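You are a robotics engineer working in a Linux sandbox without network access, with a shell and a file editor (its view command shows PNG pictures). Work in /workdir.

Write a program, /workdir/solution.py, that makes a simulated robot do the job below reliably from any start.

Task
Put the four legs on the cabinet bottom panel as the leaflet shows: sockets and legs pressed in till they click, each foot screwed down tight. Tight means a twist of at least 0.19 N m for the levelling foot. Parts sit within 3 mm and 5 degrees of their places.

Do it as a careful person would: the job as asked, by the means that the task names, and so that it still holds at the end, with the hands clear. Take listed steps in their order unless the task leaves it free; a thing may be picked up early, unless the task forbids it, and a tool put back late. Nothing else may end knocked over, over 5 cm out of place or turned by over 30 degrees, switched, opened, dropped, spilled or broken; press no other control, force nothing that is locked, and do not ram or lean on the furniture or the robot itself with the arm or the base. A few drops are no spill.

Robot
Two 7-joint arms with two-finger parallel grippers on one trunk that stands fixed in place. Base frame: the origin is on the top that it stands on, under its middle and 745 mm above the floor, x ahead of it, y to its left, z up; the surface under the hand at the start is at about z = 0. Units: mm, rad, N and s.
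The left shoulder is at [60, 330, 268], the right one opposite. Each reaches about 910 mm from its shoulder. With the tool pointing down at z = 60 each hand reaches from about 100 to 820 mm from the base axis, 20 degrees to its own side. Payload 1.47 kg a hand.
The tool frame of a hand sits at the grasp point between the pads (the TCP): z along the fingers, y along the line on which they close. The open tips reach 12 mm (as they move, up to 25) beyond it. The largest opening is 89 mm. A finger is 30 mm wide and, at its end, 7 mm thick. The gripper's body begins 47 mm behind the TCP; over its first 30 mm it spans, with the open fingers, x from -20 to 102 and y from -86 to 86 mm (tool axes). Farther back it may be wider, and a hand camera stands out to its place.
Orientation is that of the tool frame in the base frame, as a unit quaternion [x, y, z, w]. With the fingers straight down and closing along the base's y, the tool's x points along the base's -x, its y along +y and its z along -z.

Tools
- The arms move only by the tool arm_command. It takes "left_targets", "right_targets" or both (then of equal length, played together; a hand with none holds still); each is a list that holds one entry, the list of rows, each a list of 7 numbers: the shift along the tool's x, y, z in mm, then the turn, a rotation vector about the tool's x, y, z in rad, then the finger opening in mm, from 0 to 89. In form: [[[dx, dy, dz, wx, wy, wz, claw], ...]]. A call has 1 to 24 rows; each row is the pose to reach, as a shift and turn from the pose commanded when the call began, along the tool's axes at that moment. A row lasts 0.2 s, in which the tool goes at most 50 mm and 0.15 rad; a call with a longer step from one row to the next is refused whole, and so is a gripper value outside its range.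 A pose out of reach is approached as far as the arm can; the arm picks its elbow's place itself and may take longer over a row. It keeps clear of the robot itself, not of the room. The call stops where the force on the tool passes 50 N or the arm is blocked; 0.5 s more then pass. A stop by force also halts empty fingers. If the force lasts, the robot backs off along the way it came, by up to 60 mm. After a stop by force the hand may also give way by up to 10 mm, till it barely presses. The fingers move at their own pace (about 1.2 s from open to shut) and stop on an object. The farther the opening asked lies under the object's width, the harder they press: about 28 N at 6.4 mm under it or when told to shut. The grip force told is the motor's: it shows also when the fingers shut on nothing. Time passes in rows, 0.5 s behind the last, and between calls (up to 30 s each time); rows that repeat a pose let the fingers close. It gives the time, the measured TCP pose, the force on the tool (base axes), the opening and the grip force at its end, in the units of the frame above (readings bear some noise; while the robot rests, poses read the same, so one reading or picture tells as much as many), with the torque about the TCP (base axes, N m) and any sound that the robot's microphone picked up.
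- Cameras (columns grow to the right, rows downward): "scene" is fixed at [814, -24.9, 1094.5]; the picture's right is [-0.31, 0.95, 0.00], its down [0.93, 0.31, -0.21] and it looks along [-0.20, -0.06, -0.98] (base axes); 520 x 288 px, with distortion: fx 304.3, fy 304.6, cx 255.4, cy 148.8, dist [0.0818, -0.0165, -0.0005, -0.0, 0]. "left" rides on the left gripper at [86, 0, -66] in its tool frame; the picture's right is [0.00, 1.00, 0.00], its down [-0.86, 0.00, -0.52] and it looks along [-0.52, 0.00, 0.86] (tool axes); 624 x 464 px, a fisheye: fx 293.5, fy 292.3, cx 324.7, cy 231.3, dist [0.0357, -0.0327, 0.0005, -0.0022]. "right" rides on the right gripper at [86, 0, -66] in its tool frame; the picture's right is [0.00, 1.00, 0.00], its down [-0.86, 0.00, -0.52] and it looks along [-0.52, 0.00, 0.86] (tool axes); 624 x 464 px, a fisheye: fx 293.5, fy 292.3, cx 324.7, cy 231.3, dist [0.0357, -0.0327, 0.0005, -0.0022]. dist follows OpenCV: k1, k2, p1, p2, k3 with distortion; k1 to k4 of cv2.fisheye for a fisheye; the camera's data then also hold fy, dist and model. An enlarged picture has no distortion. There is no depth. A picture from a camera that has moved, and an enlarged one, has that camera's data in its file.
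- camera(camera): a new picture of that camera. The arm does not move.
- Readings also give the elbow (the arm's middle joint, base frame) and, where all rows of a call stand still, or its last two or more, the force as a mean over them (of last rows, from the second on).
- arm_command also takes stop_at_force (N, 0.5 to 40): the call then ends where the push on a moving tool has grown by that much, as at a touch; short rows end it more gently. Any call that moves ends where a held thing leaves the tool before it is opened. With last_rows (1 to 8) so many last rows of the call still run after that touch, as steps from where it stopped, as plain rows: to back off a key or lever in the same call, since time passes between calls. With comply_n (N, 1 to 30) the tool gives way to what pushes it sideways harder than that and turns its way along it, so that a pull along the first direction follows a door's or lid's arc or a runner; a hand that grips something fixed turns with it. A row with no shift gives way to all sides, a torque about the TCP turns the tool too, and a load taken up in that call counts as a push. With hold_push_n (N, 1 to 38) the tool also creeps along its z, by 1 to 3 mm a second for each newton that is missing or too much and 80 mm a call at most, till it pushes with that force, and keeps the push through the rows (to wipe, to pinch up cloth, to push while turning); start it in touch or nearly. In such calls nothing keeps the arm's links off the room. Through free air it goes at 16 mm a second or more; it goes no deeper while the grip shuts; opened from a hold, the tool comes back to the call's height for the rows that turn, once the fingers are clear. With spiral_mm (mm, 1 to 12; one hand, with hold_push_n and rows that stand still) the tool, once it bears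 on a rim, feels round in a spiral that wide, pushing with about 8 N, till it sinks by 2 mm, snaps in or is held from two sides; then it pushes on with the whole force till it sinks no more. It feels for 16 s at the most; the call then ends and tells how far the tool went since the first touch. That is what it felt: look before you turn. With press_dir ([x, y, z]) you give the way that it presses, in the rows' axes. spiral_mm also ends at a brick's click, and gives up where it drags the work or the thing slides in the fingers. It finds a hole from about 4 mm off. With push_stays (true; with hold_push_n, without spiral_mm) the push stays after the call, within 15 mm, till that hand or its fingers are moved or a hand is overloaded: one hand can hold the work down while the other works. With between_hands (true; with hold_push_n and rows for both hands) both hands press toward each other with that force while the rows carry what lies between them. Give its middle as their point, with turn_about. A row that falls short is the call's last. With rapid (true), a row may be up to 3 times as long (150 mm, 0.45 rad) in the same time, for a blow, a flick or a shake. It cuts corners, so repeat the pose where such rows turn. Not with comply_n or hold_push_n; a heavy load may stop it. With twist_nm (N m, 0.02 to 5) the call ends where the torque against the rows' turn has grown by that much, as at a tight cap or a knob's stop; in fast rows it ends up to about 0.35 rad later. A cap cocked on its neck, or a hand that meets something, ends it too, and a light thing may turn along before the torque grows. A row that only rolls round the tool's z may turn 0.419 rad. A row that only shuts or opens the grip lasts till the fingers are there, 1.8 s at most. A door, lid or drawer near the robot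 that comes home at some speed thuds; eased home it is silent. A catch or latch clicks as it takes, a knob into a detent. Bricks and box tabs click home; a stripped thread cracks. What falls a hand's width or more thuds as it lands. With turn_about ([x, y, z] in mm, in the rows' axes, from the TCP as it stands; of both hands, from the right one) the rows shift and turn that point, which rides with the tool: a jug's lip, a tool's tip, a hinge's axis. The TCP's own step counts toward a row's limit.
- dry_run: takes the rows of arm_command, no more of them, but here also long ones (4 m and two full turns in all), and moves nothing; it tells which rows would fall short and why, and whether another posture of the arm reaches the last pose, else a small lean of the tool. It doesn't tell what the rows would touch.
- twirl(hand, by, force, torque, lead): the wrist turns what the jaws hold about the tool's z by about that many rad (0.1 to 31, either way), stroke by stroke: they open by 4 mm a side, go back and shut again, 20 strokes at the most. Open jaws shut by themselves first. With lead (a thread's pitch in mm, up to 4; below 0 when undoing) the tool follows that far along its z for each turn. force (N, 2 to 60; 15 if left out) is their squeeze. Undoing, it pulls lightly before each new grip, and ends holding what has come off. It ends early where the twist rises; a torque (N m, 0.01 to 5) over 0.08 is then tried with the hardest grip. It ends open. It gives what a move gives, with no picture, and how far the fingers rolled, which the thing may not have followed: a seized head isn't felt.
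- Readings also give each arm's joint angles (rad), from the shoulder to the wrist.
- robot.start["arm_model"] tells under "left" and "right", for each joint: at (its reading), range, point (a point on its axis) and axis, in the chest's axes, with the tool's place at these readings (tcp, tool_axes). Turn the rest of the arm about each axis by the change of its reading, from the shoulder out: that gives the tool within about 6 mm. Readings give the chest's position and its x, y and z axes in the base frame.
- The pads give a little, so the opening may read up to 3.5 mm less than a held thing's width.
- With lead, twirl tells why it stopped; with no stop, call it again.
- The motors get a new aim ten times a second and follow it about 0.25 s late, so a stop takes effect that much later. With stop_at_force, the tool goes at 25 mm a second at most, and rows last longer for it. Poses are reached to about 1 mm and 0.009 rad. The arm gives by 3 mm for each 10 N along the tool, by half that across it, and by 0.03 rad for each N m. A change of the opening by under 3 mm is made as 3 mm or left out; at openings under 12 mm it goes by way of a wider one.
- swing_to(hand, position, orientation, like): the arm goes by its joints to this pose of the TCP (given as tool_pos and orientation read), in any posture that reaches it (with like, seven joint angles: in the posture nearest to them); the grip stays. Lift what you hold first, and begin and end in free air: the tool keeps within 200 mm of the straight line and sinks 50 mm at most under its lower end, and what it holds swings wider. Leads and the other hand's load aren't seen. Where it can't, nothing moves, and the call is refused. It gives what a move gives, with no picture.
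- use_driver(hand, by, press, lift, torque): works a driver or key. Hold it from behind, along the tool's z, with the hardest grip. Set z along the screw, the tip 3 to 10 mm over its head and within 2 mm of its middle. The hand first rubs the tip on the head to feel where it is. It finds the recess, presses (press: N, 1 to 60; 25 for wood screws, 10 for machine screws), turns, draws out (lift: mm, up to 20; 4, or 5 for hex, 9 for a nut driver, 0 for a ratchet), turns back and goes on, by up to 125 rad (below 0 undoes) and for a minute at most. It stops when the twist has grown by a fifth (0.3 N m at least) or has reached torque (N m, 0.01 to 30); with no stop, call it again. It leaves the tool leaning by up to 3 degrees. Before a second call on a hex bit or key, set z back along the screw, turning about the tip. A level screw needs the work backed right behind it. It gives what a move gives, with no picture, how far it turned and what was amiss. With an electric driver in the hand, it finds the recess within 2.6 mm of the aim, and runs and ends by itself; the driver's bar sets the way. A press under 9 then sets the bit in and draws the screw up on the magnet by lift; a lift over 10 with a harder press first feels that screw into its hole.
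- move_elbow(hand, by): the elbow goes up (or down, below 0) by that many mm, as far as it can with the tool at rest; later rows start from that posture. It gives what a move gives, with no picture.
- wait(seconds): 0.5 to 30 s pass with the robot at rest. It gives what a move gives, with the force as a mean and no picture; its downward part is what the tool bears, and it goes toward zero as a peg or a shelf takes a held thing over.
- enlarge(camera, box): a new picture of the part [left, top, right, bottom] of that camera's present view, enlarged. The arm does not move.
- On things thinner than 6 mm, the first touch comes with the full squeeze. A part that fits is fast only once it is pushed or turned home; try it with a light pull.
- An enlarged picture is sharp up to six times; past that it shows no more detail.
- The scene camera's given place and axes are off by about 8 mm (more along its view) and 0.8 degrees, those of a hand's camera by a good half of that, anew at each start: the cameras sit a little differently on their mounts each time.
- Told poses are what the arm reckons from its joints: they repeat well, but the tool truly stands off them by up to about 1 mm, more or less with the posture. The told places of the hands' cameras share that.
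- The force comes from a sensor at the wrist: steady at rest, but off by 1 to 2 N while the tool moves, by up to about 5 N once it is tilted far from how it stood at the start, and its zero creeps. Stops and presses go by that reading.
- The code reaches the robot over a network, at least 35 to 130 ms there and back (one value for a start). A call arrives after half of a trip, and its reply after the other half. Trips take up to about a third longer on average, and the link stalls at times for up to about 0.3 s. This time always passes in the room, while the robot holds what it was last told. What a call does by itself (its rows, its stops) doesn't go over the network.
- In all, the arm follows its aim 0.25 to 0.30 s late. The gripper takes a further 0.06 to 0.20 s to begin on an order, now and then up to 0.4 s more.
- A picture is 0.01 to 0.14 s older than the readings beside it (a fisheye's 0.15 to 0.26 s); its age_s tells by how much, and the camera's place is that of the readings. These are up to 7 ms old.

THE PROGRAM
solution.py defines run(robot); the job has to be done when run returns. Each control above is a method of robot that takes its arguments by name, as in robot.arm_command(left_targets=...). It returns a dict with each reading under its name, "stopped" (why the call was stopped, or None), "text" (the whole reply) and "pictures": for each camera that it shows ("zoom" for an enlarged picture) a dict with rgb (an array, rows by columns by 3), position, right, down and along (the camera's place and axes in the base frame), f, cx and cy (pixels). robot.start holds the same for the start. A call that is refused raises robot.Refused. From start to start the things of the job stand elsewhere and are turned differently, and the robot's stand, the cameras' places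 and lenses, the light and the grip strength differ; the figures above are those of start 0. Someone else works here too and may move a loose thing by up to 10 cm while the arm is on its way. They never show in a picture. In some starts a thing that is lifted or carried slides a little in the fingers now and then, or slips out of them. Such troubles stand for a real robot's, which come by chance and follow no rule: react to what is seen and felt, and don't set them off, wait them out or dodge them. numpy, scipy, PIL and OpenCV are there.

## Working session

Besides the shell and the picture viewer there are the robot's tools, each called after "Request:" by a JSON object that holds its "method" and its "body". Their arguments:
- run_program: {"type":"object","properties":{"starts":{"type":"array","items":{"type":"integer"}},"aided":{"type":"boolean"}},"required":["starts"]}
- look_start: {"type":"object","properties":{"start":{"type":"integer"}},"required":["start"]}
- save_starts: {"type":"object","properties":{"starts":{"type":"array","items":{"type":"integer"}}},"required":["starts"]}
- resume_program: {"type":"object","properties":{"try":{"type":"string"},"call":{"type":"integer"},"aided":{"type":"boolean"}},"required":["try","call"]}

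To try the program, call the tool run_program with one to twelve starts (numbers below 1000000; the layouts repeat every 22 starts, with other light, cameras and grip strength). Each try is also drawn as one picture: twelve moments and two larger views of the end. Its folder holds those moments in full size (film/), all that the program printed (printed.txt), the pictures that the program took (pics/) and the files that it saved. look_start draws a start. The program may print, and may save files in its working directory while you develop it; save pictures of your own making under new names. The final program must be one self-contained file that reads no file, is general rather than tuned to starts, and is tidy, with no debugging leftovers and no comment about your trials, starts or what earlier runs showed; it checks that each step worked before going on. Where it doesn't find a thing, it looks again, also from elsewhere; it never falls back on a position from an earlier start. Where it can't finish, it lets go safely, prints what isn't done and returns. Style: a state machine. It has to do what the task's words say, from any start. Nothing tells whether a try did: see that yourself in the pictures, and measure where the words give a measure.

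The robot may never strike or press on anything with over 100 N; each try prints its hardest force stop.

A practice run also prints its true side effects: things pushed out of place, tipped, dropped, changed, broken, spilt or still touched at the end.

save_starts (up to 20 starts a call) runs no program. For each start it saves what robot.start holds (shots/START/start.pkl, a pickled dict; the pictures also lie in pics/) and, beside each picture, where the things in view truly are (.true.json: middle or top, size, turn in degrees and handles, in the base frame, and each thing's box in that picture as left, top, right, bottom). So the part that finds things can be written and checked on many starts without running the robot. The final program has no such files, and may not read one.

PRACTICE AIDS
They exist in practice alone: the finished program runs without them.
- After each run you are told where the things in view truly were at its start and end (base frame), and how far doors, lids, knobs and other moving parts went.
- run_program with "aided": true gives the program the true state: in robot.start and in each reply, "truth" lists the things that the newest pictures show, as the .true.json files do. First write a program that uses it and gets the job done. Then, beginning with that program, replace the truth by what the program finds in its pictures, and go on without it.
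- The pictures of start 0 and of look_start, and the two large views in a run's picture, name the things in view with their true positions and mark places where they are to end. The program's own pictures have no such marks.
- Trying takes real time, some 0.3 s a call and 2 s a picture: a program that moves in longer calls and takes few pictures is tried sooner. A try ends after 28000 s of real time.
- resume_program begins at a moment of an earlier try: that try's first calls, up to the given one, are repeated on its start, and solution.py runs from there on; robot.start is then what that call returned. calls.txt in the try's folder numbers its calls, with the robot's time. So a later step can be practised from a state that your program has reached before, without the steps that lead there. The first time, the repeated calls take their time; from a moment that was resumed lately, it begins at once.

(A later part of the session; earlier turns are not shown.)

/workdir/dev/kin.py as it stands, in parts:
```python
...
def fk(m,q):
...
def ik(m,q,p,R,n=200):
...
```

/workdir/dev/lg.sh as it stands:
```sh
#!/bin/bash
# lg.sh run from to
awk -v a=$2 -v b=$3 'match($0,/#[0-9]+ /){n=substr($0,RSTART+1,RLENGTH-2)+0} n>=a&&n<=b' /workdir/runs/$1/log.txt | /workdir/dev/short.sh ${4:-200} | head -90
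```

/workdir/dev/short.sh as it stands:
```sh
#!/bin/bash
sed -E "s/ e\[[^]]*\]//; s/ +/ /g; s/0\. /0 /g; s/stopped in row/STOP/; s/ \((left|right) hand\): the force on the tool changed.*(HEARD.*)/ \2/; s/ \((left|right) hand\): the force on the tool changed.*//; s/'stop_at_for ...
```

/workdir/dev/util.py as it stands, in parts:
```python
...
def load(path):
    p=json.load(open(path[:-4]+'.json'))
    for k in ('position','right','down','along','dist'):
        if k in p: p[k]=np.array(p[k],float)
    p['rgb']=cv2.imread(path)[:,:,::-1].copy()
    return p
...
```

```bash
cd /workdir; dev/lg.sh 062_start210 112 170 230; grep -n "swing" runs/062_start2*/log.txt
```

```text
 #112 139.6 r n2 [ 0.34 0.38 39.4 0 0 0 0 ] -> [565.4, -245.6, 130.7] tilt[-2 2] F[-0.1, 0.0, -0.1] T[0.01, -0.02, 0.02] g42.9 j7 0.60 
 #113 look 28 right [('leg socket', [565.0, -245.0, 107.0], 90.0, 0)]
 held moved [-0 -0.66 -0.33] [-0.18 0 0 ] share 0.96
 locate ['HOLE_PAIR'] [ 564.55 -245.05 18. ] [-0.02 0 0 ] moved [-0.51 -0.15 0 ] share 1.00
ALIGN the far right socket
 #114 141.2 r n3 [-0.4 -0.41 62.77 0 0 0 0 ] -> [564.5, -245.1, 67.9] tilt[-2 2] F[0.0, -0.2, -0.3] T[0.04, -0.01, 0.01] g42.9 j7 0.67 
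 #115 look 29 right [('leg socket', [565.0, -245.0, 44.0], 90.0, 0)]
 held moved [ 0.37 0.21 -0.04] [0.02 0 0 ] share 0.97
PRESS_SOCKET the far right socket
 #116 143.4 r n10 [ 0.04 0.04 19.93 0 0 0 0 ] {saf: 4} -> [565.0, -245.1, 57.3] tilt[-2 2] F[0.8, 0.5, -1.2] T[0.0, -0.05, 0.02] g42.9 j7 0.68 STOP 7
 #117 145.4 r n7 [0 0 0 0 0 0 0.] {push: 16, 'comply_n': 1.5} -> [565.9, -244.9, 54.1] tilt[-4 0] F[-1.6, -1.5, 15.5] T[-0.02, 0.02, 0.02] g42.9 j7 0.69 
 #118 147.4 r n7 [0 0 0 0 0 0 0.] {push: 28, 'comply_n': 1.5} -> [565.6, -245.0, 47.0] tilt[2 0] F[-2.2, -1.4, 26.3] T[-0.06, 0.15, 0.01] g42.9 j7 0.70 HEARD snap
 #119 149.3 r n2 [ 0 0 0 0 0 0 62.8] -> [565.5, -245.0, 47.0] tilt[0 0] F[0.0, -0.1, 0.1] T[0.03, -0.01, 0.01] g62.9 j7 0.70 
VERIFY the far right socket
 #120 150.1 r n1 [ 0 0 -45. 0 0 0 62.8] -> [559.5, -247.8, 76.4] tilt[-10 0] F[-0.1, -0.3, 0.1] T[0.06, -0.01, 0.01] g62.9 j7 0.66 
 #121 151.1 r n2 [ -0.3 0 -29.6 0 0 0 62.8] -> [560.2, -247.7, 107.0] tilt[-10 2] F[-0.1, 0.1, 0.0] T[0.0, -0.01, 0.01] g62.9 j7 0.63 
 #122 152.2 r n2 [ 4.21 -2.68 -14.04 0 0.01 0 62.8 ] -> [564.4, -244.7, 120.4] tilt[0 0] F[-0.2, 0.2, 0.0] T[-0.01, -0.04, 0.01] g62.9 j7 0.62 
 #123 look 30 right [('leg socket', [565.0, -245.0, 27.0], 90.0, 0)]
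 locate ['SOCKET'] [ 564.52 -244.5 45.92] [0.04 0 0 ] moved [-0.03 0.56 -0.08] share 0.84
PLAN the far right socket
FIND the near right socket
 #124 153.4 r n2 [ 0 0 -79.6 0 0 0 76. ] -> [565.0, -244.7, 200.1] tilt[2 0] F[0.0, -0.1, 0.0] T[0.02, 0.0, 0.01] g75.8 j7 0.54 
 #125 155.4 r n7 [ 15.66 225.95 0.13 0 0 0 76. ] -> [579.4, -470.9, 200.0] tilt[0 0] F[-0.2, 0.0, 0.2] T[0.0, -0.03, 0.01] g75.8 j7 0.13 
 #126 156.7 r n3 [ 0.35 -0.19 75. 0 0 0 76. ] -> [579.7, -470.0, 124.5] tilt[-2 0] F[0.0, -0.1, 0.2] T[0.03, -0.01, 0.02] g75.8 j7 0.20 
 #127 look 31 right [('leg socket', [580.0, -471.0, 31.0], 90.0, 0)]
 locate ['SOCKET'] [ 579.39 -471.09 50 ] [-0.18 0 0 ] moved [-0.36 -0.38 0 ] share 0.81
GRIP the near right socket
 #128 158.1 r n3 [-0.22 1.09 40.5 0 0 0 76. ] -> [579.1, -471.7, 84.1] tilt[-2 0] F[-0.1, -0.1, 0.1] T[0.02, -0.02, 0.02] g75.8 j7 0.24 
 #129 160.3 r n8 [ 0.06 -0 31.1 0 0 0 76. ] {saf: 6} -> [580.1, -471.8, 53.5] tilt[0 0] F[-0.1, -0.1, 0.1] T[0.03, -0.02, 0.01] g75.8 j7 0.26 
 #130 161.8 r n4 [-0.71 -0.71 0.5 0 0 0 76. ] -> [579.3, -471.2, 52.5] tilt[0 0] F[-0.3, 0.1, 0.0] T[-0.01, -0.06, 0.01] g75.8 j7 0.27 
 #131 look 32 right [('leg socket', [580.0, -471.0, 31.0], 90.0, 0)]
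 locate ['SOCKET'] [ 579.53 -471.2 50.27] [-0.16 0 0 ] moved [ 0.13 -0.1 0.27] share 0.95
 #132 163.7 r n2 [0 0 0 0 0 0 0.] -> [579.2, -470.9, 53.1] tilt[ 0 -2] F[-0.1, 0.0, 0.2] T[0.0, -0.03, 0.01] g42.9 j7 0.27 
 #133 165.2 r n4 [ 0 0.06 -30 0 0 0 0 ] -> [578.5, -470.8, 83.0] tilt[ 0 -2] F[-0.1, -0.1, -0.4] T[0.02, -0.03, 0.01] g42.9 j7 0.24 
AIM the near right socket
 #134 166.4 r n3 [ 0 0.17 -87. 0 0 0 0 ] -> [578.9, -471.9, 170.1] tilt[-2 0] F[-0.1, -0.2, -0.5] T[0.04, -0.01, 0.0] g42.9 j7 0.16 
 #135 168.8 r n9 [-175.25 -226.27 0.45 0 0 0 0 ] -> [404.4, -244.5, 169.7] tilt[-2 0] F[-0.1, -0.1, -0.4] T[0.03, -0.01, 0.01] g42.9 j7 0.65 
 #136 169.8 r n2 [ 0.23 0.43 39.7 0 0 0 0 ] -> [404.6, -245.1, 130.4] tilt[0 0] F[0.2, 0.0, -0.2] T[0.0, 0.03, 0.01] g42.9 j7 0.63 
 #137 look 33 right [('leg socket', [405.0, -245.0, 108.0], 90.0, 0)]
 held moved [-0.04 0.5 -0.47] [0.05 0 0 ] share 0.94
 locate ['HOLE_PAIR'] [ 404.79 -245.04 18. ] [0.02 0 0 ] moved [ 0.24 -0.11 0 ] share 1.00
ALIGN the near right socket
 #138 171.3 r n3 [ 0.05 0.25 62.83 0 0 0 0 ] -> [404.5, -245.1, 67.4] tilt[-4 -2] F[0.0, 0.0, -0.3] T[0.02, 0.01, 0.01] g42.9 j7 0.52 
 #139 look 34 right [('leg socket', [405.0, -245.0, 45.0], 90.0, 0)]
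 held moved [-0.05 -0.1 -0.04] [0.56 0 0 ] share 0.78
PRESS_SOCKET the near right socket
 #140 173.4 r n10 [ 0.08 -0.04 19.79 0 0 0 0 ] {saf: 4} -> [404.3, -245.0, 57.9] tilt[-4 -2] F[0.3, 0.0, -1.2] T[0.04, -0.03, 0.0] g42.9 j7 0.47 STOP 7
 #141 175.4 r n7 [0 0 0 0 0 0 0.] {push: 16, 'comply_n': 1.5} -> [406.0, -245.1, 52.8] tilt[-2 0] F[0.8, 0.6, 11.9] T[-0.02, -0.06, -0.01] g42.9 j7 0.41 
 #142 177.6 r n7 [0 0 0 0 0 0 0.] {push: 28, 'comply_n': 1.5} -> [399.5, -246.2, 46.9] tilt[-4 0] F[-4.0, -0.7, 4.2] T[-0.02, -0.12, -0.1] g42.9 j7 0.39 STOP 7 (right hand): the force on the tool passed its limit at 50 N (the read
SETBACK STOP 7 (right hand): the force on the tool passed its limit at 50 N (the readings are from after the stop); the commanded pose is now the measured one
RECOVER the near right socket
 #143 178.6 r n2 [0 0 0 0 0 0 0.] -> [399.5, -246.2, 46.9] tilt[-4 0] F[-3.8, -0.8, 4.1] T[-0.08, -0.09, -0.09] g42.9 j7 0.39 
 #144 180.5 r n2 [ 0 0 0 0 0 0 58.9] -> [399.6, -246.2, 46.9] tilt[-4 0] F[-0.1, -0.1, 0.0] T[0.02, -0.01, 0.01] g58.8 j7 0.39 
 #145 181.3 r n1 [ -0.18 0 -45. 0 0 0 58.9 ] -> [399.7, -246.2, 91.5] tilt[-2 -2] F[0.2, -0.1, 0.1] T[0.02, 0.02, 0.01] g58.8 j7 0.59 
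 #146 183.3 r n7 [ -0.33 0.33 -163.5 0 0 0 58.9 ] -> [400.4, -246.6, 255.1] tilt[-4 -2] F[0.0, -0.1, -0.1] T[0.02, 0.01, 0.01] g58.8 j7 0.65 
 #147 184.8 r n2 [ 0 0 0 0 0 0 76.] -> [400.4, -246.6, 254.8] tilt[-8 -4] F[0.0, -0.2, -0.2] T[0.03, 0.0, 0.01] g75.8 j7 0.65 
VERIFY the near right socket
 #148 186.4 r n5 [ 5.45 -2.14 133.75 0 0.01 -0.01 76. ] -> [404.8, -245.2, 121.8] tilt[-4 2] F[-0.1, 0.1, 0.1] T[0.0, -0.01, 0.01] g75.8 j7 0.61 
 #149 look 35 right [('leg socket', [399.0, -246.0, 27.0], 89.0, 0)]
 locate ['SOCKET'] [ 398.96 -245.94 46.16] [-0.53 0 0 ] moved [-5.83 -0.89 0.16] share 0.89
GRIP the near right socket
 #150 187.8 r n3 [-5.67 0.83 41.66 0 0 0.01 76. ] -> [399.8, -245.1, 79.4] tilt[-4 2] F[-0.1, -0.2, 0.0] T[0.04, -0.01, 0.01] g75.8 j7 0.56 
 #151 190.0 r n8 [ 0.12 0.06 30.24 0 0 0 76. ] {saf: 6} -> [399.8, -245.1, 49.2] tilt[-4 2] F[0.0, -0.1, -0.1] T[0.02, 0.0, 0.02] g75.8 j7 0.41 
 #152 191.4 r n4 [-0.84 0.84 0.04 0 0 0 76. ] -> [398.6, -246.2, 49.2] tilt[-2 0] F[-0.1, 0.0, 0.0] T[0.0, -0.01, 0.01] g75.8 j7 0.43 
 #153 look 36 right [('leg socket', [399.0, -246.0, 27.0], 89.0, 0)]
 locate ['SOCKET'] [ 398.68 -245.87 45.93] [-0.45 0 0 ] moved [-0.29 0.07 -0.24] share 0.78
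 #154 193.4 r n2 [0 0 0 0 0 0 0.] -> [398.7, -246.1, 49.3] tilt[-2 2] F[-1.0, 0.1, 0.7] T[0.0, -0.03, -0.11] g42.9 j7 0.43 
PRESS_SOCKET the near right socket
 #155 194.5 r n7 [0 0 0 0 0 0 0.] {push: 16, 'comply_n': 1.5} -> [401.0, -245.9, 47.0] tilt[-6 0] F[-6.2, -1.1, 10.6] T[-0.14, -0.09, -0.04] g42.9 j7 0.36 STOP 3 (right hand): the force on the tool passed its limit at 61 N (the re
SETBACK STOP 3 (right hand): the force on the tool passed its limit at 61 N (the readings are from after the stop); the commanded pose is now the measured one
RECOVER the near right socket
 #156 195.6 r n2 [0 0 0 0 0 0 0.] -> [401.0, -246.0, 47.0] tilt[-6 0] F[-6.2, -1.7, 10.7] T[0.14, -0.09, 0.02] g42.9 j7 0.36 
 #157 197.8 r n2 [ 0 0 0 0 0 0 58.9] -> [401.1, -246.0, 47.0] tilt[-6 0] F[0.0, -0.2, 0.1] T[0.03, 0.01, 0.02] g58.8 j7 0.37 
 #158 200.2 r n9 [ -1.25 0.01 -208. 0 0 0 58.9 ] -> [401.2, -245.5, 254.6] tilt[-12 0] F[0.4, -0.3, 0.0] T[0.07, 0.05, 0.01] g58.8 j7 0.65 
 #159 201.7 r n2 [ 0 0 0 0 0 0 76.] -> [401.4, -245.3, 254.6] tilt[-12 0] F[0.1, -0.1, -0.1] T[0.02, 0.02, 0.01] g75.8 j7 0.65 
VERIFY the near right socket
 #160 203.3 r n5 [ 4.99 -0.3 133.55 0 0.01 -0.01 76. ] -> [404.8, -246.3, 121.3] tilt[0 2] F[0.0, -0.2, -0.1] T[0.04, 0.0, 0.01] g75.8 j7 0.61 
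 #161 look 37 right [('leg socket', [400.0, -246.0, 27.0], 89.0, 0)]
 locate ['SOCKET'] [ 400.24 -245.29 45.84] [-0.75 0 0 ] moved [-4.56 -0.25 -0.16] share 0.86
GRIP the near right socket
 #162 204.7 r n3 [-4.57 -0.91 41.46 0 0 0.01 76. ] -> [400.9, -245.0, 79.0] tilt[-2 2] F[0.0, -0.2, 0.0] T[0.04, 0.01, 0.01] g75.8 j7 0.56 
 #163 206.9 r n8 [ 0.06 0.06 30.16 0 0 0 76. ] {saf: 6} -> [401.1, -245.1, 49.1] tilt[-2 2] F[-0.1, 0.0, -0.2] T[0.01, 0.0, 0.01] g75.8 j7 0.41 
 #164 208.3 r n4 [-0.86 0.2 0.26 0 0 0 76. ] -> [399.7, -245.1, 48.9] tilt[-2 2] F[0.0, -0.1, 0.1] T[0.03, 0.01, 0.02] g75.8 j7 0.42 
 #165 look 38 right [('leg socket', [400.0, -246.0, 27.0], 89.0, 0)]
 locate ['SOCKET'] [ 399.94 -245.47 46.09] [-0.56 0 0 ] moved [-0.29 -0.18 0.25] share 0.77
 #166 210.3 r n2 [0 0 0 0 0 0 0.] -> [399.8, -246.1, 49.1] tilt[-2 0] F[-2.3, -4.0, 2.8] T[0.03, -0.06, -0.04] g42.9 j7 0.42 
PRESS_SOCKET the near right socket
 #167 212.1 r n7 [0 0 0 0 0 0 0.] {push: 16, 'comply_n': 1.5} -> [400.5, -246.2, 46.7] tilt[-4 0] F[-5.9, -2.1, 7.5] T[-0.01, -0.14, -0.03] g42.9 j7 0.38 STOP 7 (right hand): the force on the tool passed its limit at 57 N (the rea
SETBACK STOP 7 (right hand): the force on the tool passed its limit at 57 N (the readings are from after the stop); the commanded pose is now the measured one
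RECOVER the near right socket
runs/062_start207/log.txt:7:  #6 swing [ 1.47 -0.24 -1.2   2.04 -0.14  1.3   0.32] -> [1.271, -0.347, -0.927, 2.032, -0.284, 1.335, 0.445] [473.7, -246.9, 299.4] [79.0, -410.0, 553.9] None
runs/062_start210/log.txt:5:  #4 swing [ 1.44 -0.56 -1.2   2.34 -0.12  1.35  0.31] -> [1.084, -0.737, -0.656, 2.318, -0.426, 1.463, 0.623] [374.6, -273.0, 297.5] [11.1, -492.0, 513.0] None
```

```bash
cd /workdir; grep -A8 "PRESS_SOCKET" runs/062_start207/log.txt | grep -v "look\|locate" | sed -E 's/ +/ /g' | cut -c1-260
```

```text
PRESS_SOCKET the far left socket
 #71 84.0 l n10 [-0. -0.04 19.61 0. 0. 0. 0. ] {'stop_at_force': 4} -> [565.2, 94.6, 57.5] tilt[ 0 -2] F[0.1, -0.2, -1.1] T[-0.01, -0.02, 0.07] g42.8 j7 0.42 e[0.45 0.51 -0.01] stopped in row 7 (left hand): the force on the tool changed by as much as was asked
 #72 86.0 l n7 [0. 0. 0. 0. 0. 0. 0.] {'hold_push_n': 16, 'comply_n': 1.5} -> [566.5, 94.3, 53.9] tilt[0 4] F[-2.9, 0.7, 14.9] T[-0.03, 0.09, 0.21] g42.8 j7 0.42 e[0.45 0.52 -0.01] 
 #73 88.0 l n7 [0. 0. 0. 0. 0. 0. 0.] {'hold_push_n': 28, 'comply_n': 1.5} -> [565.6, 94.5, 47.0] tilt[4 0] F[-0.4, 0.6, 25.4] T[0.01, 0.23, 0.25] g42.8 j7 0.41 e[0.45 0.53 -0.01] HEARD snap
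 #74 89.8 l n2 [ 0. 0. 0. 0. 0. 0. 62.8] -> [565.3, 94.7, 47.0] tilt[4 0] F[-0.2, 0.1, 0.0] T[-0.01, -0.04, 0.01] g62.8 j7 0.41 e[0.45 0.53 -0.01] 
VERIFY the far left socket
 #75 90.6 l n1 [ 0.18 -0. -45. 0. 0. 0. 62.8 ] -> [557.8, 98.0, 72.8] tilt[-10 6] F[-0.2, -0.2, 0.0] T[0.02, -0.03, 0.0] g62.8 j7 0.41 e[0.45 0.47 -0.01] 
 #76 91.6 l n2 [ -0.33 -0.2 -33.2 0. 0. 0. 62.8 ] -> [558.4, 97.6, 106.2] tilt[-10 6] F[0.0, 0.1, -0.3] T[-0.01, -0.01, 0.0] g62.8 j7 0.41 e[0.44 0.41 -0.01] 
 #77 92.6 l n2 [ 6.49 2.83 -14.88 -0.01 0.01 -0.02 62.8 ] -> [565.3, 94.7, 121.0] tilt[-4 4] F[-0.3, 0.1, 0.0] T[-0.01, -0.05, 0.0] g62.8 j7 0.43 e[0.45 0.41 -0.01] 
--
PRESS_SOCKET the near left socket
 #95 113.5 l n10 [-0.04 -0. 19.9 0. 0. 0. 0. ] {'stop_at_force': 4} -> [404.9, 94.7, 58.1] tilt[2 0] F[0.5, 0.5, -1.4] T[-0.03, -0.04, -0.03] g42.8 j7 0.63 e[0.45 0.14 0.15] stopped in row 7 (left hand): the force on the tool changed by as much as was asked; t
 #96 115.5 l n7 [0. 0. 0. 0. 0. 0. 0.] {'hold_push_n': 16, 'comply_n': 1.5} -> [405.1, 94.7, 54.2] tilt[6 6] F[-2.1, 0.2, 15.2] T[0.01, 0.01, 0.01] g42.8 j7 0.64 e[0.45 0.15 0.15] 
 #97 117.5 l n7 [0. 0. 0. 0. 0. 0. 0.] {'hold_push_n': 28, 'comply_n': 1.5} -> [405.1, 94.7, 46.8] tilt[6 0] F[-1.9, 2.5, 27.7] T[0.2, 0.21, -0.01] g42.8 j7 0.64 e[0.45 0.17 0.15] HEARD snap
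 #98 119.6 l n2 [ 0. 0. 0. 0. 0. 0. 62.8] -> [404.9, 94.7, 46.8] tilt[6 0] F[-0.2, 0.0, -0.4] T[0.0, -0.03, 0.01] g62.8 j7 0.64 e[0.45 0.16 0.15] 
VERIFY the near left socket
 #99 120.4 l n1 [ 0.27 0. -45. 0. 0. 0. 62.8 ] -> [399.5, 99.1, 77.0] tilt[-10 4] F[0.0, -0.1, -0.2] T[0.01, 0.0, -0.01] g62.8 j7 0.61 e[0.44 0.07 0.16] 
 #100 121.4 l n2 [ -0.29 -0.12 -29. 0. 0. 0. 62.8 ] -> [400.3, 98.3, 105.7] tilt[-10 6] F[0.0, 0.0, -0.1] T[0.01, 0.0, -0.01] g62.8 j7 0.60 e[0.43 0.01 0.16] 
 #101 122.4 l n2 [ 4.12 3.79 -15.36 -0.01 0.01 0. 62.8 ] -> [404.0, 94.4, 121.6] tilt[-4 2] F[0.0, 0.1, -0.4] T[-0.01, -0.01, 0.0] g62.8 j7 0.60 e[0.44 -0.01 0.16] 
--
PRESS_SOCKET the far right socket
 #119 142.9 r n11 [-0.08 -0.12 20.41 0. 0. 0. 0. ] {'stop_at_force': 4} -> [565.7, -244.8, 58.0] tilt[ 2 -6] F[0.0, 0.0, -0.2] T[0.01, -0.02, -0.01] g42.8 j7 0.66 e[2.41 -0.65 -2.16] stopped in row 7 (right hand): the force on the tool changed by as much as wa
 #120 144.9 r n7 [0. 0. 0. 0. 0. 0. 0.] {'hold_push_n': 16, 'comply_n': 1.5} -> [566.0, -244.6, 54.4] tilt[ 6 -6] F[-1.9, -0.9, 15.3] T[0.01, 0.02, -0.02] g42.8 j7 0.67 e[2.41 -0.66 -2.17] 
 #121 146.9 r n7 [0. 0. 0. 0. 0. 0. 0.] {'hold_push_n': 28, 'comply_n': 1.5} -> [566.1, -244.5, 47.0] tilt[ 8 -2] F[-2.2, -1.5, 26.4] T[0.11, 0.23, -0.01] g42.8 j7 0.68 e[2.42 -0.67 -2.18] HEARD snap
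 #122 149.0 r n2 [ 0. 0. 0. 0. 0. 0. 62.8] -> [565.9, -244.7, 47.0] tilt[ 6 -2] F[-0.2, -0.6, 0.0] T[0.08, -0.03, 0.01] g62.8 j7 0.68 e[2.41 -0.68 -2.18] 
VERIFY the far right socket
 #123 149.8 r n1 [ 0.27 0.09 -45. 0. 0. 0. 62.8 ] -> [560.5, -247.9, 77.0] tilt[0 0] F[-0.2, -0.3, 0.1] T[0.04, -0.03, 0.0] g62.8 j7 0.64 e[2.34 -0.62 -2.09] 
 #124 150.8 r n2 [ 0. 0. -29. 0. 0. 0. 62.8] -> [561.2, -247.4, 106.3] tilt[0 0] F[-0.1, -0.3, 0.1] T[0.04, -0.02, -0.01] g62.8 j7 0.60 e[2.30 -0.57 -2.03] 
 #125 151.8 r n2 [ 3.52 -1.62 -14.7 0. 0. 0. 62.8 ] -> [564.2, -245.8, 120.7] tilt[-2 2] F[-0.1, -0.4, -0.1] T[0.06, -0.01, -0.01] g62.8 j7 0.59 e[2.29 -0.56 -2.00] 
--
PRESS_SOCKET the near right socket
 #142 170.8 r n10 [-0.08 0. 19.31 0. 0. 0. 0. ] {'stop_at_force': 4} -> [404.7, -244.7, 58.2] tilt[ 4 -2] F[0.0, -1.4, -0.4] T[-0.01, -0.06, 0.06] g42.8 j7 0.41 e[1.45 -0.12 -1.23] stopped in row 6 (right hand): the force on the tool changed by as much as was 
 #143 172.4 r n5 [0. 0. 0. 0. 0. 0. 0.] {'hold_push_n': 8, 'comply_n': 1.5} -> [404.6, -244.8, 54.8] tilt[ 2 -2] F[-2.4, -2.8, 8.8] T[-0.06, 0.06, 0.09] g42.8 j7 0.38 e[1.48 -0.09 -1.26] 
 #144 174.4 r n7 [0. 0. 0. 0. 0. 0. 0.] {'hold_push_n': 16, 'comply_n': 1.5} -> [404.8, -245.0, 53.3] tilt[6 4] F[-2.8, 0.2, 15.9] T[0.06, 0.04, 0.0] g42.8 j7 0.36 e[1.48 -0.08 -1.26] 
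 #145 176.4 r n7 [0. 0. 0. 0. 0. 0. 0.] {'hold_push_n': 28, 'comply_n': 1.5} -> [404.8, -245.0, 46.7] tilt[6 0] F[-0.3, -1.5, 26.5] T[0.05, 0.1, 0.01] g42.8 j7 0.27 e[1.54 -0.02 -1.30] HEARD snap
 #146 178.5 r n2 [ 0. 0. 0. 0. 0. 0. 62.8] -> [404.6, -244.9, 46.7] tilt[4 0] F[-0.4, -0.2, 0.2] T[0.04, -0.08, 0.01] g62.8 j7 0.28 e[1.54 -0.02 -1.30] 
VERIFY the near right socket
 #147 179.3 r n1 [ 0.18 -0. -45. 0. 0. 0. 62.8 ] -> [397.0, -247.0, 83.8] tilt[ 0 -4] F[0.0, 0.0, -0.1] T[0.01, 0.0, 0.0] g62.8 j7 0.57 e[1.31 -0.29 -1.11] 
 #148 180.2 r n1 [ 0. 0.09 -22.2 0. 0. 0. 62.8 ] -> [397.3, -247.1, 106.6] tilt[-2 -4] F[0.0, 0.0, 0.3] T[0.0, 0.01, 0.0] g62.8 j7 0.60 e[1.24 -0.37 -1.03] 
```

```bash
cd /workdir; cat dev/js.sh; echo; grep -E "#[0-9]+ [0-9.]+ r |swing|^[A-Z]" runs/062_start210/log.txt | sed -E 's/ n[0-9]+ \[[^]]*\]//; s/tilt.* j7/j7/; s/stopped.*//; s/\{.*\}//' | awk 'NR<150' | paste - - | cut -c1-200; cat dev/kin.py
```

```text
#!/bin/bash
grep -E "^\s+#[0-9]+ [0-9.]+ r n" /workdir/runs/$1/log.txt | sed -E 's/^\s+(#[0-9]+) [0-9.]+ r (n[0-9]+).*-> \[([^]]*)\].*j7 ([-0-9.]+) e(\[[^]]*\]).*/\1 \3 w\4 \5/; s/\.[0-9],/ /g; s/\.[0-9] w/ w/; s/ +/ /g' | awk -v a=$2 -v b=$3 '{n=substr($1,2)+0} n>=a&&n<=b' | awk -v k=${4:-1} 'NR%k==0{printf "%s;  ",$0; if(++c%4==0)print ""}'; echo

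CALIBRATE the far left socket	  #3 6.5 r  -> [374.6, -272.5, 297.6] j7 0.31 e[0.46 -0.56 -0.21]  
  #4 swing [ 1.44 -0.56 -1.2   2.34 -0.12  1.35  0.31] -> [1.084, -0.737, -0.656, 2.318, -0.426, 1.463, 0.623] [374.6, -273.0, 297.5] [11.1, -492.0, 513.0] None	  #5 9.8 r  -> [484.9, -424.9, 300.5] j
  #30 39.9 r  -> [484.4, -134.2, 300.4] j7 0.50 e[1.50 -0.08 -1.03]  	  #32 42.7 r  -> [479.8, -175.9, 200.2] j7 0.45 e[1.49 -0.10 -1.12]  
  #34 44.0 r  -> [480.9, -245.1, 199.1] j7 0.42 e[1.40 -0.26 -1.14]  	  #35 45.3 r  -> [480.2, -245.4, 130.3] j7 0.20 e[1.52 0.01 -1.32]  
  #37 47.0 r  -> [481.5, -246.0, 260.1] j7 0.46 e[1.37 -0.34 -1.05]  	  #38 49.4 r  -> [481.9, -245.6, 260.0] j7 -1.95 e[1.84 -0.90 -1.20]  
  #39 50.5 r  -> [481.9, -245.5, 260.0] j7 -1.95 e[1.83 -0.90 -1.20]  	  #41 51.8 r  -> [481.4, -246.0, 260.0] j7 -0.95 e[1.69 -0.64 -1.22]  
  #42 52.8 r  -> [481.3, -245.7, 260.1] j7 -0.95 e[1.69 -0.65 -1.21]  	  #44 54.6 r  -> [481.6, -245.5, 260.0] j7 0.53 e[1.35 -0.32 -1.04]  
  #45 55.6 r  -> [481.7, -245.7, 260.3] j7 0.53 e[1.35 -0.32 -1.04]  	  #47 57.3 r  -> [481.7, -245.2, 260.1] j7 2.24 e[1.01 -0.22 -0.75]  
  #48 58.4 r  -> [481.5, -245.2, 259.8] j7 2.24 e[1.01 -0.22 -0.75]  	  #50 60.1 r  -> [481.6, -245.2, 259.6] j7 0.45 e[1.37 -0.33 -1.05]  
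  #51 62.8 r  -> [481.0, -245.5, 300.6] j7 0.45 e[1.34 -0.34 -0.99]  	  #52 64.6 r  -> [485.2, -425.2, 299.9] j7 0.17 e[1.21 -0.51 -1.17]  
PLAN the far left socket	FIND the far left socket
GRIP the far left socket	AIM the far left socket
ALIGN the far left socket	PRESS_SOCKET the far left socket
VERIFY the far left socket	PLAN the far left socket
FIND the near left socket	GRIP the near left socket
AIM the near left socket	ALIGN the near left socket
PRESS_SOCKET the near left socket	VERIFY the near left socket
PLAN the near left socket	FIND the far right socket
  #102 127.7 r  -> [579.7, -378.6, 200.3] j7 0.28 e[1.97 -0.51 -1.87]  	  #103 128.9 r  -> [580.2, -377.9, 124.5] j7 0.36 e[2.05 -0.61 -1.99]  
GRIP the far right socket	  #105 130.3 r  -> [580.0, -379.3, 83.5] j7 0.40 e[2.09 -0.68 -2.07]  
  #106 132.5 r  -> [580.3, -379.5, 53.8] j7 0.42 e[2.14 -0.72 -2.14]  	  #108 134.5 r  -> [580.0, -379.7, 53.6] j7 0.42 e[2.14 -0.72 -2.14]  
  #109 135.7 r  -> [579.4, -379.9, 83.2] j7 0.39 e[2.10 -0.67 -2.08]  	AIM the far right socket
  #110 136.9 r  -> [579.6, -379.2, 170.6] j7 0.31 e[1.99 -0.56 -1.90]  	  #111 138.6 r  -> [564.8, -244.6, 169.4] j7 0.56 e[2.21 -0.52 -1.89]  
  #112 139.6 r  -> [565.4, -245.6, 130.7] j7 0.60 e[2.26 -0.58 -1.96]  	ALIGN the far right socket
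  #114 141.2 r  -> [564.5, -245.1, 67.9] j7 0.67 e[2.36 -0.66 -2.10]  	PRESS_SOCKET the far right socket
  #116 143.4 r  -> [565.0, -245.1, 57.3] j7 0.68 e[2.37 -0.68 -2.12] 	  #117 145.4 r  -> [565.9, -244.9, 54.1] j7 0.69 e[2.38 -0.69 -2.13]  
  #118 147.4 r  -> [565.6, -245.0, 47.0] j7 0.70 e[2.39 -0.70 -2.14]  HEARD snap	  #119 149.3 r  -> [565.5, -245.0, 47.0] j7 0.70 e[2.39 -0.70 -2.14]  
VERIFY the far right socket	  #120 150.1 r  -> [559.5, -247.8, 76.4] j7 0.66 e[2.32 -0.65 -2.06]  
  #121 151.1 r  -> [560.2, -247.7, 107.0] j7 0.63 e[2.27 -0.61 -1.99]  	  #122 152.2 r  -> [564.4, -244.7, 120.4] j7 0.62 e[2.27 -0.59 -1.97]  
PLAN the far right socket	FIND the near right socket
  #124 153.4 r  -> [565.0, -244.7, 200.1] j7 0.54 e[2.17 -0.48 -1.83]  	  #125 155.4 r  -> [579.4, -470.9, 200.0] j7 0.13 e[1.86 -0.58 -1.90]  
  #126 156.7 r  -> [579.7, -470.0, 124.5] j7 0.20 e[1.92 -0.67 -2.00]  	GRIP the near right socket
  #128 158.1 r  -> [579.1, -471.7, 84.1] j7 0.24 e[1.96 -0.73 -2.07]  	  #129 160.3 r  -> [580.1, -471.8, 53.5] j7 0.26 e[2.00 -0.77 -2.14]  
  #130 161.8 r  -> [579.3, -471.2, 52.5] j7 0.27 e[2.00 -0.77 -2.14]  	  #132 163.7 r  -> [579.2, -470.9, 53.1] j7 0.27 e[2.00 -0.77 -2.14]  
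  #133 165.2 r  -> [578.5, -470.8, 83.0] j7 0.24 e[1.96 -0.73 -2.08]  	AIM the near right socket
  #134 166.4 r  -> [578.9, -471.9, 170.1] j7 0.16 e[1.87 -0.62 -1.93]  	  #135 168.8 r  -> [404.4, -244.5, 169.7] j7 0.65 e[1.24 -0.53 -0.94]  
  #136 169.8 r  -> [404.6, -245.1, 130.4] j7 0.63 e[1.27 -0.44 -1.02]  	ALIGN the near right socket
  #138 171.3 r  -> [404.5, -245.1, 67.4] j7 0.52 e[1.49 -0.21 -1.29]  	PRESS_SOCKET the near right socket
  #140 173.4 r  -> [404.3, -245.0, 57.9] j7 0.47 e[1.57 -0.16 -1.37] 	  #141 175.4 r  -> [406.0, -245.1, 52.8] j7 0.41 e[1.65 -0.11 -1.44]  
  #142 177.6 r  -> [399.5, -246.2, 46.9] j7 0.39 e[1.63 -0.09 -1.42] 	SETBACK 
RECOVER the near right socket	  #143 178.6 r  -> [399.5, -246.2, 46.9] j7 0.39 e[1.63 -0.09 -1.42]  
  #144 180.5 r  -> [399.6, -246.2, 46.9] j7 0.39 e[1.63 -0.09 -1.42]  	  #145 181.3 r  -> [399.7, -246.2, 91.5] j7 0.59 e[1.32 -0.33 -1.11]  
  #146 183.3 r  -> [400.4, -246.6, 255.1] j7 0.65 e[1.18 -0.62 -0.77]  	  #147 184.8 r  -> [400.4, -246.6, 254.8] j7 0.65 e[1.18 -0.61 -0.77]  
VERIFY the near right socket	  #148 186.4 r  -> [404.8, -245.2, 121.8] j7 0.61 e[1.28 -0.41 -1.04]  
GRIP the near right socket	  #150 187.8 r  -> [399.8, -245.1, 79.4] j7 0.56 e[1.36 -0.27 -1.16]  
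  #151 190.0 r  -> [399.8, -245.1, 49.2] j7 0.41 e[1.60 -0.12 -1.39]  	  #152 191.4 r  -> [398.6, -246.2, 49.2] j7 0.43 e[1.58 -0.12 -1.38]  
  #154 193.4 r  -> [398.7, -246.1, 49.3] j7 0.43 e[1.58 -0.12 -1.37]  	PRESS_SOCKET the near right socket
  #155 194.5 r  -> [401.0, -245.9, 47.0] j7 0.36 e[1.66 -0.07 -1.44] 	SETBACK 
RECOVER the near right socket	  #156 195.6 r  -> [401.0, -246.0, 47.0] j7 0.36 e[1.66 -0.07 -1.44]  
  #157 197.8 r  -> [401.1, -246.0, 47.0] j7 0.37 e[1.66 -0.07 -1.44]  	  #158 200.2 r  -> [401.2, -245.5, 254.6] j7 0.65 e[1.20 -0.61 -0.79]  
  #159 201.7 r  -> [401.4, -245.3, 254.6] j7 0.65 e[1.20 -0.61 -0.79]  	VERIFY the near right socket
  #160 203.3 r  -> [404.8, -246.3, 121.3] j7 0.61 e[1.27 -0.41 -1.04]  	GRIP the near right socket
  #162 204.7 r  -> [400.9, -245.0, 79.0] j7 0.56 e[1.37 -0.27 -1.17]  	  #163 206.9 r  -> [401.1, -245.1, 49.1] j7 0.41 e[1.61 -0.11 -1.41]  
  #164 208.3 r  -> [399.7, -245.1, 48.9] j7 0.42 e[1.59 -0.12 -1.39]  	  #166 210.3 r  -> [399.8, -246.1, 49.1] j7 0.42 e[1.59 -0.11 -1.39]  
PRESS_SOCKET the near right socket	  #167 212.1 r  -> [400.5, -246.2, 46.7] j7 0.38 e[1.65 -0.08 -1.43] 
SETBACK 	RECOVER the near right socket
  #168 213.1 r  -> [400.5, -246.2, 46.7] j7 0.38 e[1.65 -0.08 -1.43]  	  #169 214.9 r  -> [400.6, -246.2, 46.7] j7 0.38 e[1.65 -0.08 -1.43]  
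  #170 217.3 r  -> [401.1, -246.4, 254.6] j7 0.65 e[1.19 -0.62 -0.78]  	  #171 218.7 r  -> [401.0, -246.2, 254.6] j7 0.65 e[1.19 -0.62 -0.78]  
VERIFY the near right socket	  #172 220.3 r  -> [404.6, -245.2, 121.0] j7 0.61 e[1.26 -0.40 -1.03]  
GIVE_UP the near right socket	  #174 221.9 r  -> [404.5, -245.1, 121.0] j7 0.61 e[1.26 -0.40 -1.03]  
  #175 223.7 r  -> [405.0, -245.5, 255.6] j7 0.64 e[1.19 -0.61 -0.78]  	  #176 225.2 r  -> [404.9, -245.4, 255.3] j7 0.64 e[1.19 -0.60 -0.78]  
PARK the near right socket	  #177 226.2 r  -> [405.1, -246.0, 300.1] j7 0.63 e[1.20 -0.62 -0.73]  
  #178 228.0 r  -> [485.5, -424.5, 298.8] j7 0.21 e[1.25 -0.55 -1.18]  	
import numpy as np, pickle
from scipy.spatial.transform import Rotation as Rot
def fk(m,q):
    R=np.eye(3); t=np.zeros(3); ax=[]; pt=[]
    for a,p,q0,qi in zip(m['axis'],m['point'],m['at'],q):
        a=np.array(a)/np.linalg.norm(a); p=np.array(p)
        ax.append(R@a); pt.append(R@p+t)
        Ri=Rot.from_rotvec(a*(qi-q0)).as_matrix()
        t=t+R@(p-Ri@p); R=R@Ri
    tcp=R@np.array(m['tcp'])+t
    J=np.array([np.r_[np.cross(a,tcp-p)/1000,a] for a,p in zip(ax,pt)]).T
    return tcp+[0,0,267.9],R@np.array(m['tool_axes']).T,J,np.array(pt)+[0,0,267.9]
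def ik(m,q,p,R,n=200):
    q=np.array(q,float)
    for i in range(n):
        t,Rm,J,_=fk(m,q)
        e=np.r_[(p-t)/1000,Rot.from_matrix(R@Rm.T).as_rotvec()]
        if np.linalg.norm(e)<1e-6: break
        e*=min(1,.03/np.linalg.norm(e))
        q+=np.linalg.pinv(J)@e
    return q
if __name__=='__main__':
    np.set_printoptions(precision=3,suppress=True,linewidth=200)
    m=pickle.load(open('shots/2/start.pkl','rb'))['arm_model']['left']
    q0=np.array([0.38, 0.358, 0.063, 1.775, -0.026, 1.011, 0.86])
    p,R,J,pt=fk(m,q0); print(p,R)
    for T in ([566,95,150],[405,95,150],[566,-5,150],[405,-5,150],[405,195,150],[566,195,150]):
      print(T)
      for sg in (1,-1):
        q=ik(m,q0,np.array(T,float),R); last=None
        for i in range(60):
            t,_,J,pt=fk(m,q); n=np.linalg.svd(J)[2][-1]
            n*=np.sign(n[2])*sg if last is None else np.sign(n@last); last=n
            if i%6==0: print('  ',q,'n7 %.3f'%n[6],'elbow',pt[3].round(),'roll',np.linalg.pinv(J)@[0,0,0,0,0,-1])
            q=ik(m,q+.06*n,np.array(T,float),R)
        print()
      if T[0]==405: break
```

```bash
cd /workdir; grep -n "#142 " runs/062_start210/log.txt | rev | cut -c1-80 | rev; cat > /tmp/k1.py <<'E'
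import sys; sys.path.insert(0,'/workdir/dev')
from kin import *
np.set_printoptions(precision=2,suppress=True,linewidth=200)
for s in range(22):
    st=pickle.load(open(f'/workdir/shots/{s}/start.pkl','rb'))
    print(s,np.array(st['left_joint angles']),np.array(st['right_joint angles']))
m=st['arm_model']['right']; print(np.array(m['range']))
q=np.array([1.084, -0.737, -0.656, 2.318, -0.426, 1.463, 0.623]); p,R,J,pt=fk(m,q); print(p,R)
def line(q,P,R):
    p=fk(m,q)[0]; P=np.array(P,float); n=int(np.linalg.norm(P-p)/5)+1
    for i in range(1,n+1): q=ik(m,q,p+(P-p)*i/n,R)
    return q
for P,obs in [([484.9,-424.9,300.5],''),([484.4,-134.2,300.4],'1.50 -0.08 -1.03'),([479.8,-175.9,200.2],'1.49 -0.10 -1.12'),([480.9,-245.1,199],'1.40 -0.26 -1.14'),([480.2,-245.4,130.3],'1.52 0.01 -1.32'),([481.5,-246,260],'1.37 -0.34 -1.05'),([485,-425,300],'1.21 -0.51 -1.17'),([579.7,-378.6,200.3],'1.97 -0.51 -1.87'),([580,-379,53],'2.14 -0.72 -2.14'),([565,-245,170],'2.21 -0.52 -1.89')]:
    q=line(q,P,R); print(P,q,obs,fk(m,q)[3][3])
E
python3 /tmp/k1.py
```

```text
0 [ 0.46 -0.09  0.04  2.08  0.    1.16 -2.63] [ 1.49 -0.83 -0.92  2.1  -0.63  1.62 -2.4 ]
1 [ 0.57 -0.15  0.14  1.93  0.02  1.36 -2.44] [-0.26 -0.16 -0.07  2.02 -0.01  1.28  2.82]
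2 [ 0.7  -0.2  -0.23  2.09 -0.05  1.24 -2.65] [ 1.34 -0.61 -0.85  2.31 -0.46  1.3  -2.42]
3 [ 1.26 -0.28 -0.72  2.07 -0.19  1.29 -2.53] [ 1.32 -0.71 -0.72  2.11 -0.45  1.6  -2.43]
4 [ 0.76 -0.3  -0.12  2.03 -0.04  1.41 -2.49] [ 1.04 -0.68 -0.41  2.22 -0.25  1.55 -2.42]
5 [ 0.69 -0.19 -0.23  2.17 -0.05  1.16 -2.66] [ 1.26 -0.81 -0.73  2.27 -0.51  1.54 -2.42]
6 [ 0.78 -0.25 -0.12  2.06 -0.03  1.33 -2.46] [ 1.35 -0.64 -0.79  2.16 -0.44  1.48 -2.42]
7 [ 0.56 -0.11 -0.04  2.03 -0.01  1.22 -2.63] [ 1.4  -0.55 -0.84  2.19 -0.41  1.36 -2.42]
8 [ 0.13  0.15  0.44  1.52 -0.07  1.48 -2.57] [-0.18 -0.26 -0.01  2.12 -0.    1.27  2.95]
9 [ 1.06 -0.35 -0.37  2.04 -0.13  1.43 -2.42] [ 1.4  -0.54 -0.85  2.19 -0.41  1.34 -2.42]
10 [ 0.47 -0.09  0.04  2.03  0.    1.2  -2.63] [ 1.31 -0.7  -0.76  2.2  -0.46  1.5  -2.42]
11 [ 1.2  -0.4  -0.68  2.1  -0.26  1.36 -2.53] [ 1.41 -0.53 -0.84  2.15 -0.39  1.37 -2.42]
12 [ 0.7  -0.18 -0.22  2.08 -0.04  1.25 -2.65] [ 1.29 -0.72 -0.72  2.16 -0.45  1.56 -2.43]
13 [ 0.93 -0.5  -0.31  2.15 -0.15  1.48 -2.48] [ 1.46 -0.34 -0.92  2.17 -0.29  1.2  -2.46]
14 [ 0.56 -0.15  0.14  1.96  0.02  1.33 -2.44] [ 1.19 -0.79 -0.99  2.28 -0.65  1.41 -2.65]
15 [ 0.84 -0.27 -0.17  2.08 -0.05  1.32 -2.46] [ 1.42 -0.89 -0.92  2.27 -0.67  1.53 -2.38]
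16 [ 0.78 -0.32 -0.14  2.12 -0.05  1.33 -2.49] [ 1.28 -0.76 -0.75  2.25 -0.49  1.51 -2.42]
17 [ 0.77 -0.31 -0.13  2.08 -0.04  1.37 -2.49] [ 1.19 -0.54 -0.9   2.19 -0.42  1.33 -2.66]
18 [ 1.41 -0.4  -1.08  2.17 -0.38  1.19 -2.64] [ 1.07 -0.49 -0.42  2.2  -0.2   1.4  -2.41]
19 [ 0.81 -0.2  -0.11  2.07 -0.02  1.27 -2.44] [ 1.33 -0.68 -0.79  2.24 -0.47  1.44 -2.41]
20 [ 0.93 -0.48 -0.32  2.19 -0.15  1.42 -2.47] [ 1.5  -0.42 -0.91  2.08 -0.34  1.34 -2.42]
21 [ 0.49 -0.03  0.06  2.01  0.    1.16 -2.59] [ 1.25 -0.5  -1.02  2.14 -0.43  1.3  -2.73]
[[-3.05  3.05]
 [-2.02  2.06]
 [-3.05  3.05]
 [-0.05  3.16]
 [-3.05  3.05]
 [-1.66  3.11]
 [-3.05  3.05]]
[ 374.27 -273.39  297.31] [[ 1.   -0.01 -0.  ]
 [-0.01 -1.   -0.  ]
 [-0.    0.   -1.  ]]
[484.9, -424.9, 300.5] [ 1.23 -0.53 -1.17  1.96 -0.49  1.43  0.2 ]  [  61.79 -469.09  531.06]
[484.4, -134.2, 300.4] [ 1.56 -0.08 -1.09  1.87 -0.08  1.31  0.5 ] 1.50 -0.08 -1.03 [ 106.54 -330.05  561.9 ]
[479.8, -175.9, 200.2] [ 1.52 -0.1  -1.15  2.17 -0.11  1.02  0.44] 1.49 -0.10 -1.12 [ 107.43 -339.68  561.6 ]
[480.9, -245.1, 199] [ 1.41 -0.25 -1.15  2.23 -0.27  1.04  0.42] 1.40 -0.26 -1.14 [  98.99 -388.13  557.21]
[480.2, -245.4, 130.3] [ 1.54  0.02 -1.34  2.34  0.03  0.8   0.18] 1.52 0.01 -1.32 [ 111.72 -312.48  560.51]
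[481.5, -246, 260] [ 1.38 -0.33 -1.06  2.1  -0.31  1.23  0.46] 1.37 -0.34 -1.05 [  91.43 -409.04  553.15]
[485, -425, 300] [ 1.21 -0.5  -1.17  1.97 -0.47  1.41  0.18] 1.21 -0.51 -1.17 [  61.03 -462.39  534.5 ]
[579.7, -378.6, 200.3] [ 1.97 -0.52 -1.86  1.85 -0.54  1.19  0.29] 1.97 -0.51 -1.87 [ 167.93 -457.04  514.51]
[580, -379, 53] [ 2.14 -0.72 -2.13  1.97 -0.8   0.91  0.44] 2.14 -0.72 -2.14 [ 213.71 -487.01  468.72]
[565, -245, 170] [ 2.21 -0.53 -1.88  1.93 -0.57  1.11  0.57] 2.21 -0.52 -1.89 [ 196.61 -429.81  512.81]bash: rev: command not found
bash: rev: command not found
```

```bash
cd /workdir; grep -o "#142 .*" runs/062_start210/log.txt | tail -c 60; ls shots/0 shots/0/pics | head -20; python3 - <<'E'
import json,glob
for s in range(22):
    t=json.load(open(glob.glob(f'/workdir/shots/{s}/pics/000_scene.true.json')[0]))
    t=t if isinstance(t,list) else t.get('things',t)
    if s==0: print(t[0])
    print(s,[(x['name'][-7:],x['centre'][:2],x.get('yaw')) for x in t if any(k in x['name'] for k in('leaflet','holder','panel'))])
E
```

```text
s limit at 50 N (the readings are from after the HEARD snap
shots/0:
pics
start.pkl

shots/0/pics:
000_left.json
000_left.png
000_left.true.json
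000_right.json
000_right.png
000_right.true.json
000_scene.json
000_scene.png
000_scene.true.json
{'name': 'leg socket', 'centre': [590.0, -476.0, 31.0], 'size': [58.0, 52.0, 39.0], 'yaw': 93.0, 'tilt': 0, 'foot_top_z': [11.0, 50.0], 'box': [148, 103, 167, 119]}
0 [(' holder', [485.0, 275.0], 90.0), ('m panel', [485.0, -75.0], 90.0), ('leaflet', [182.0, -45.0], 93.0), (' holder', [492.0, -435.0], 93.0)]
1 [(' holder', [492.0, -537.0], 93.0), ('leaflet', [190.0, -64.0], 92.0), (' holder', [481.0, 184.0], 93.0), ('m panel', [485.0, -175.0], 90.0)]
2 [('m panel', [485.0, -75.0], 90.0), (' holder', [485.0, 275.0], 90.0), ('leaflet', [201.0, -48.0], 85.0), (' holder', [485.0, -425.0], 90.0)]
3 [(' holder', [485.0, 275.0], 90.0), ('m panel', [485.0, -75.0], 90.0), ('leaflet', [196.0, -58.0], 85.0), (' holder', [485.0, -425.0], 90.0)]
4 [('leaflet', [192.0, -38.0], 87.0), ('m panel', [485.0, -75.0], 90.0), (' holder', [477.0, 287.0], 91.0), (' holder', [485.0, -425.0], 90.0)]
5 [(' holder', [463.0, 289.0], 87.0), ('m panel', [485.0, -75.0], 90.0), ('leaflet', [189.0, -37.0], 91.0), (' holder', [485.0, -425.0], 90.0)]
6 [('leaflet', [193.0, -24.0], 81.0), ('m panel', [485.0, -75.0], 90.0), (' holder', [485.0, 284.0], 87.0), (' holder', [490.0, -441.0], 96.0)]
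7 [('m panel', [485.0, -75.0], 90.0), (' holder', [475.0, 286.0], 89.0), ('leaflet', [182.0, -46.0], 92.0), (' holder', [491.0, -429.0], 91.0)]
8 [(' holder', [492.0, -540.0], 84.0), (' holder', [486.0, 187.0], 86.0), ('m panel', [485.0, -175.0], 90.0), ('leaflet', [196.0, -52.0], 89.0)]
9 [('m panel', [485.0, -75.0], 90.0), ('leaflet', [183.0, -50.0], 87.0), (' holder', [485.0, -425.0], 90.0), (' holder', [490.0, 283.0], 89.0)]
10 [(' holder', [472.0, 278.0], 90.0), ('m panel', [485.0, -75.0], 90.0), ('leaflet', [186.0, -41.0], 95.0), (' holder', [485.0, -425.0], 90.0)]
11 [(' holder', [485.0, -325.0], 90.0), ('m panel', [485.0, 25.0], 90.0), ('leaflet', [190.0, -16.0], 80.0), (' holder', [467.0, 385.0], 85.0)]
12 [('leaflet', [233.0, -185.0], 91.0), (' holder', [487.0, 286.0], 86.0), ('m panel', [485.0, -75.0], 90.0), (' holder', [485.0, -425.0], 90.0)]
13 [('leaflet', [196.0, -67.0], 92.0), ('m panel', [485.0, 25.0], 90.0), (' holder', [480.0, -342.0], 84.0), (' holder', [487.0, 384.0], 86.0)]
14 [(' holder', [485.0, -475.0], 90.0), ('leaflet', [179.0, -33.0], 87.0), ('m panel', [485.0, -125.0], 90.0), (' holder', [480.0, 235.0], 89.0)]
15 [(' holder', [491.0, -439.0], 89.0), ('leaflet', [191.0, -63.0], 89.0), ('m panel', [485.0, -75.0], 90.0), (' holder', [485.0, 275.0], 90.0)]
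16 [('leaflet', [187.0, -38.0], 94.0), (' holder', [495.0, -429.0], 90.0), (' holder', [477.0, 285.0], 89.0), ('m panel', [485.0, -75.0], 90.0)]
17 [('leaflet', [226.0, -202.0], 92.0), (' holder', [485.0, -425.0], 90.0), ('m panel', [485.0, -75.0], 90.0), (' holder', [454.0, 289.0], 89.0)]
18 [(' holder', [471.0, 381.0], 92.0), ('leaflet', [183.0, -32.0], 89.0), ('m panel', [485.0, 25.0], 90.0), (' holder', [485.0, -325.0], 90.0)]
19 [('leaflet', [191.0, -52.0], 87.0), ('m panel', [485.0, -125.0], 90.0), (' holder', [464.0, 233.0], 91.0), (' holder', [485.0, -488.0], 88.0)]
20 [(' holder', [483.0, -330.0], 91.0), ('leaflet', [192.0, -27.0], 92.0), ('m panel', [485.0, 25.0], 90.0), (' holder', [483.0, 388.0], 85.0)]
21 [(' holder', [485.0, -425.0], 90.0), ('m panel', [485.0, -75.0], 90.0), (' holder', [485.0, 275.0], 90.0), ('leaflet', [180.0, -43.0], 85.0)]
```

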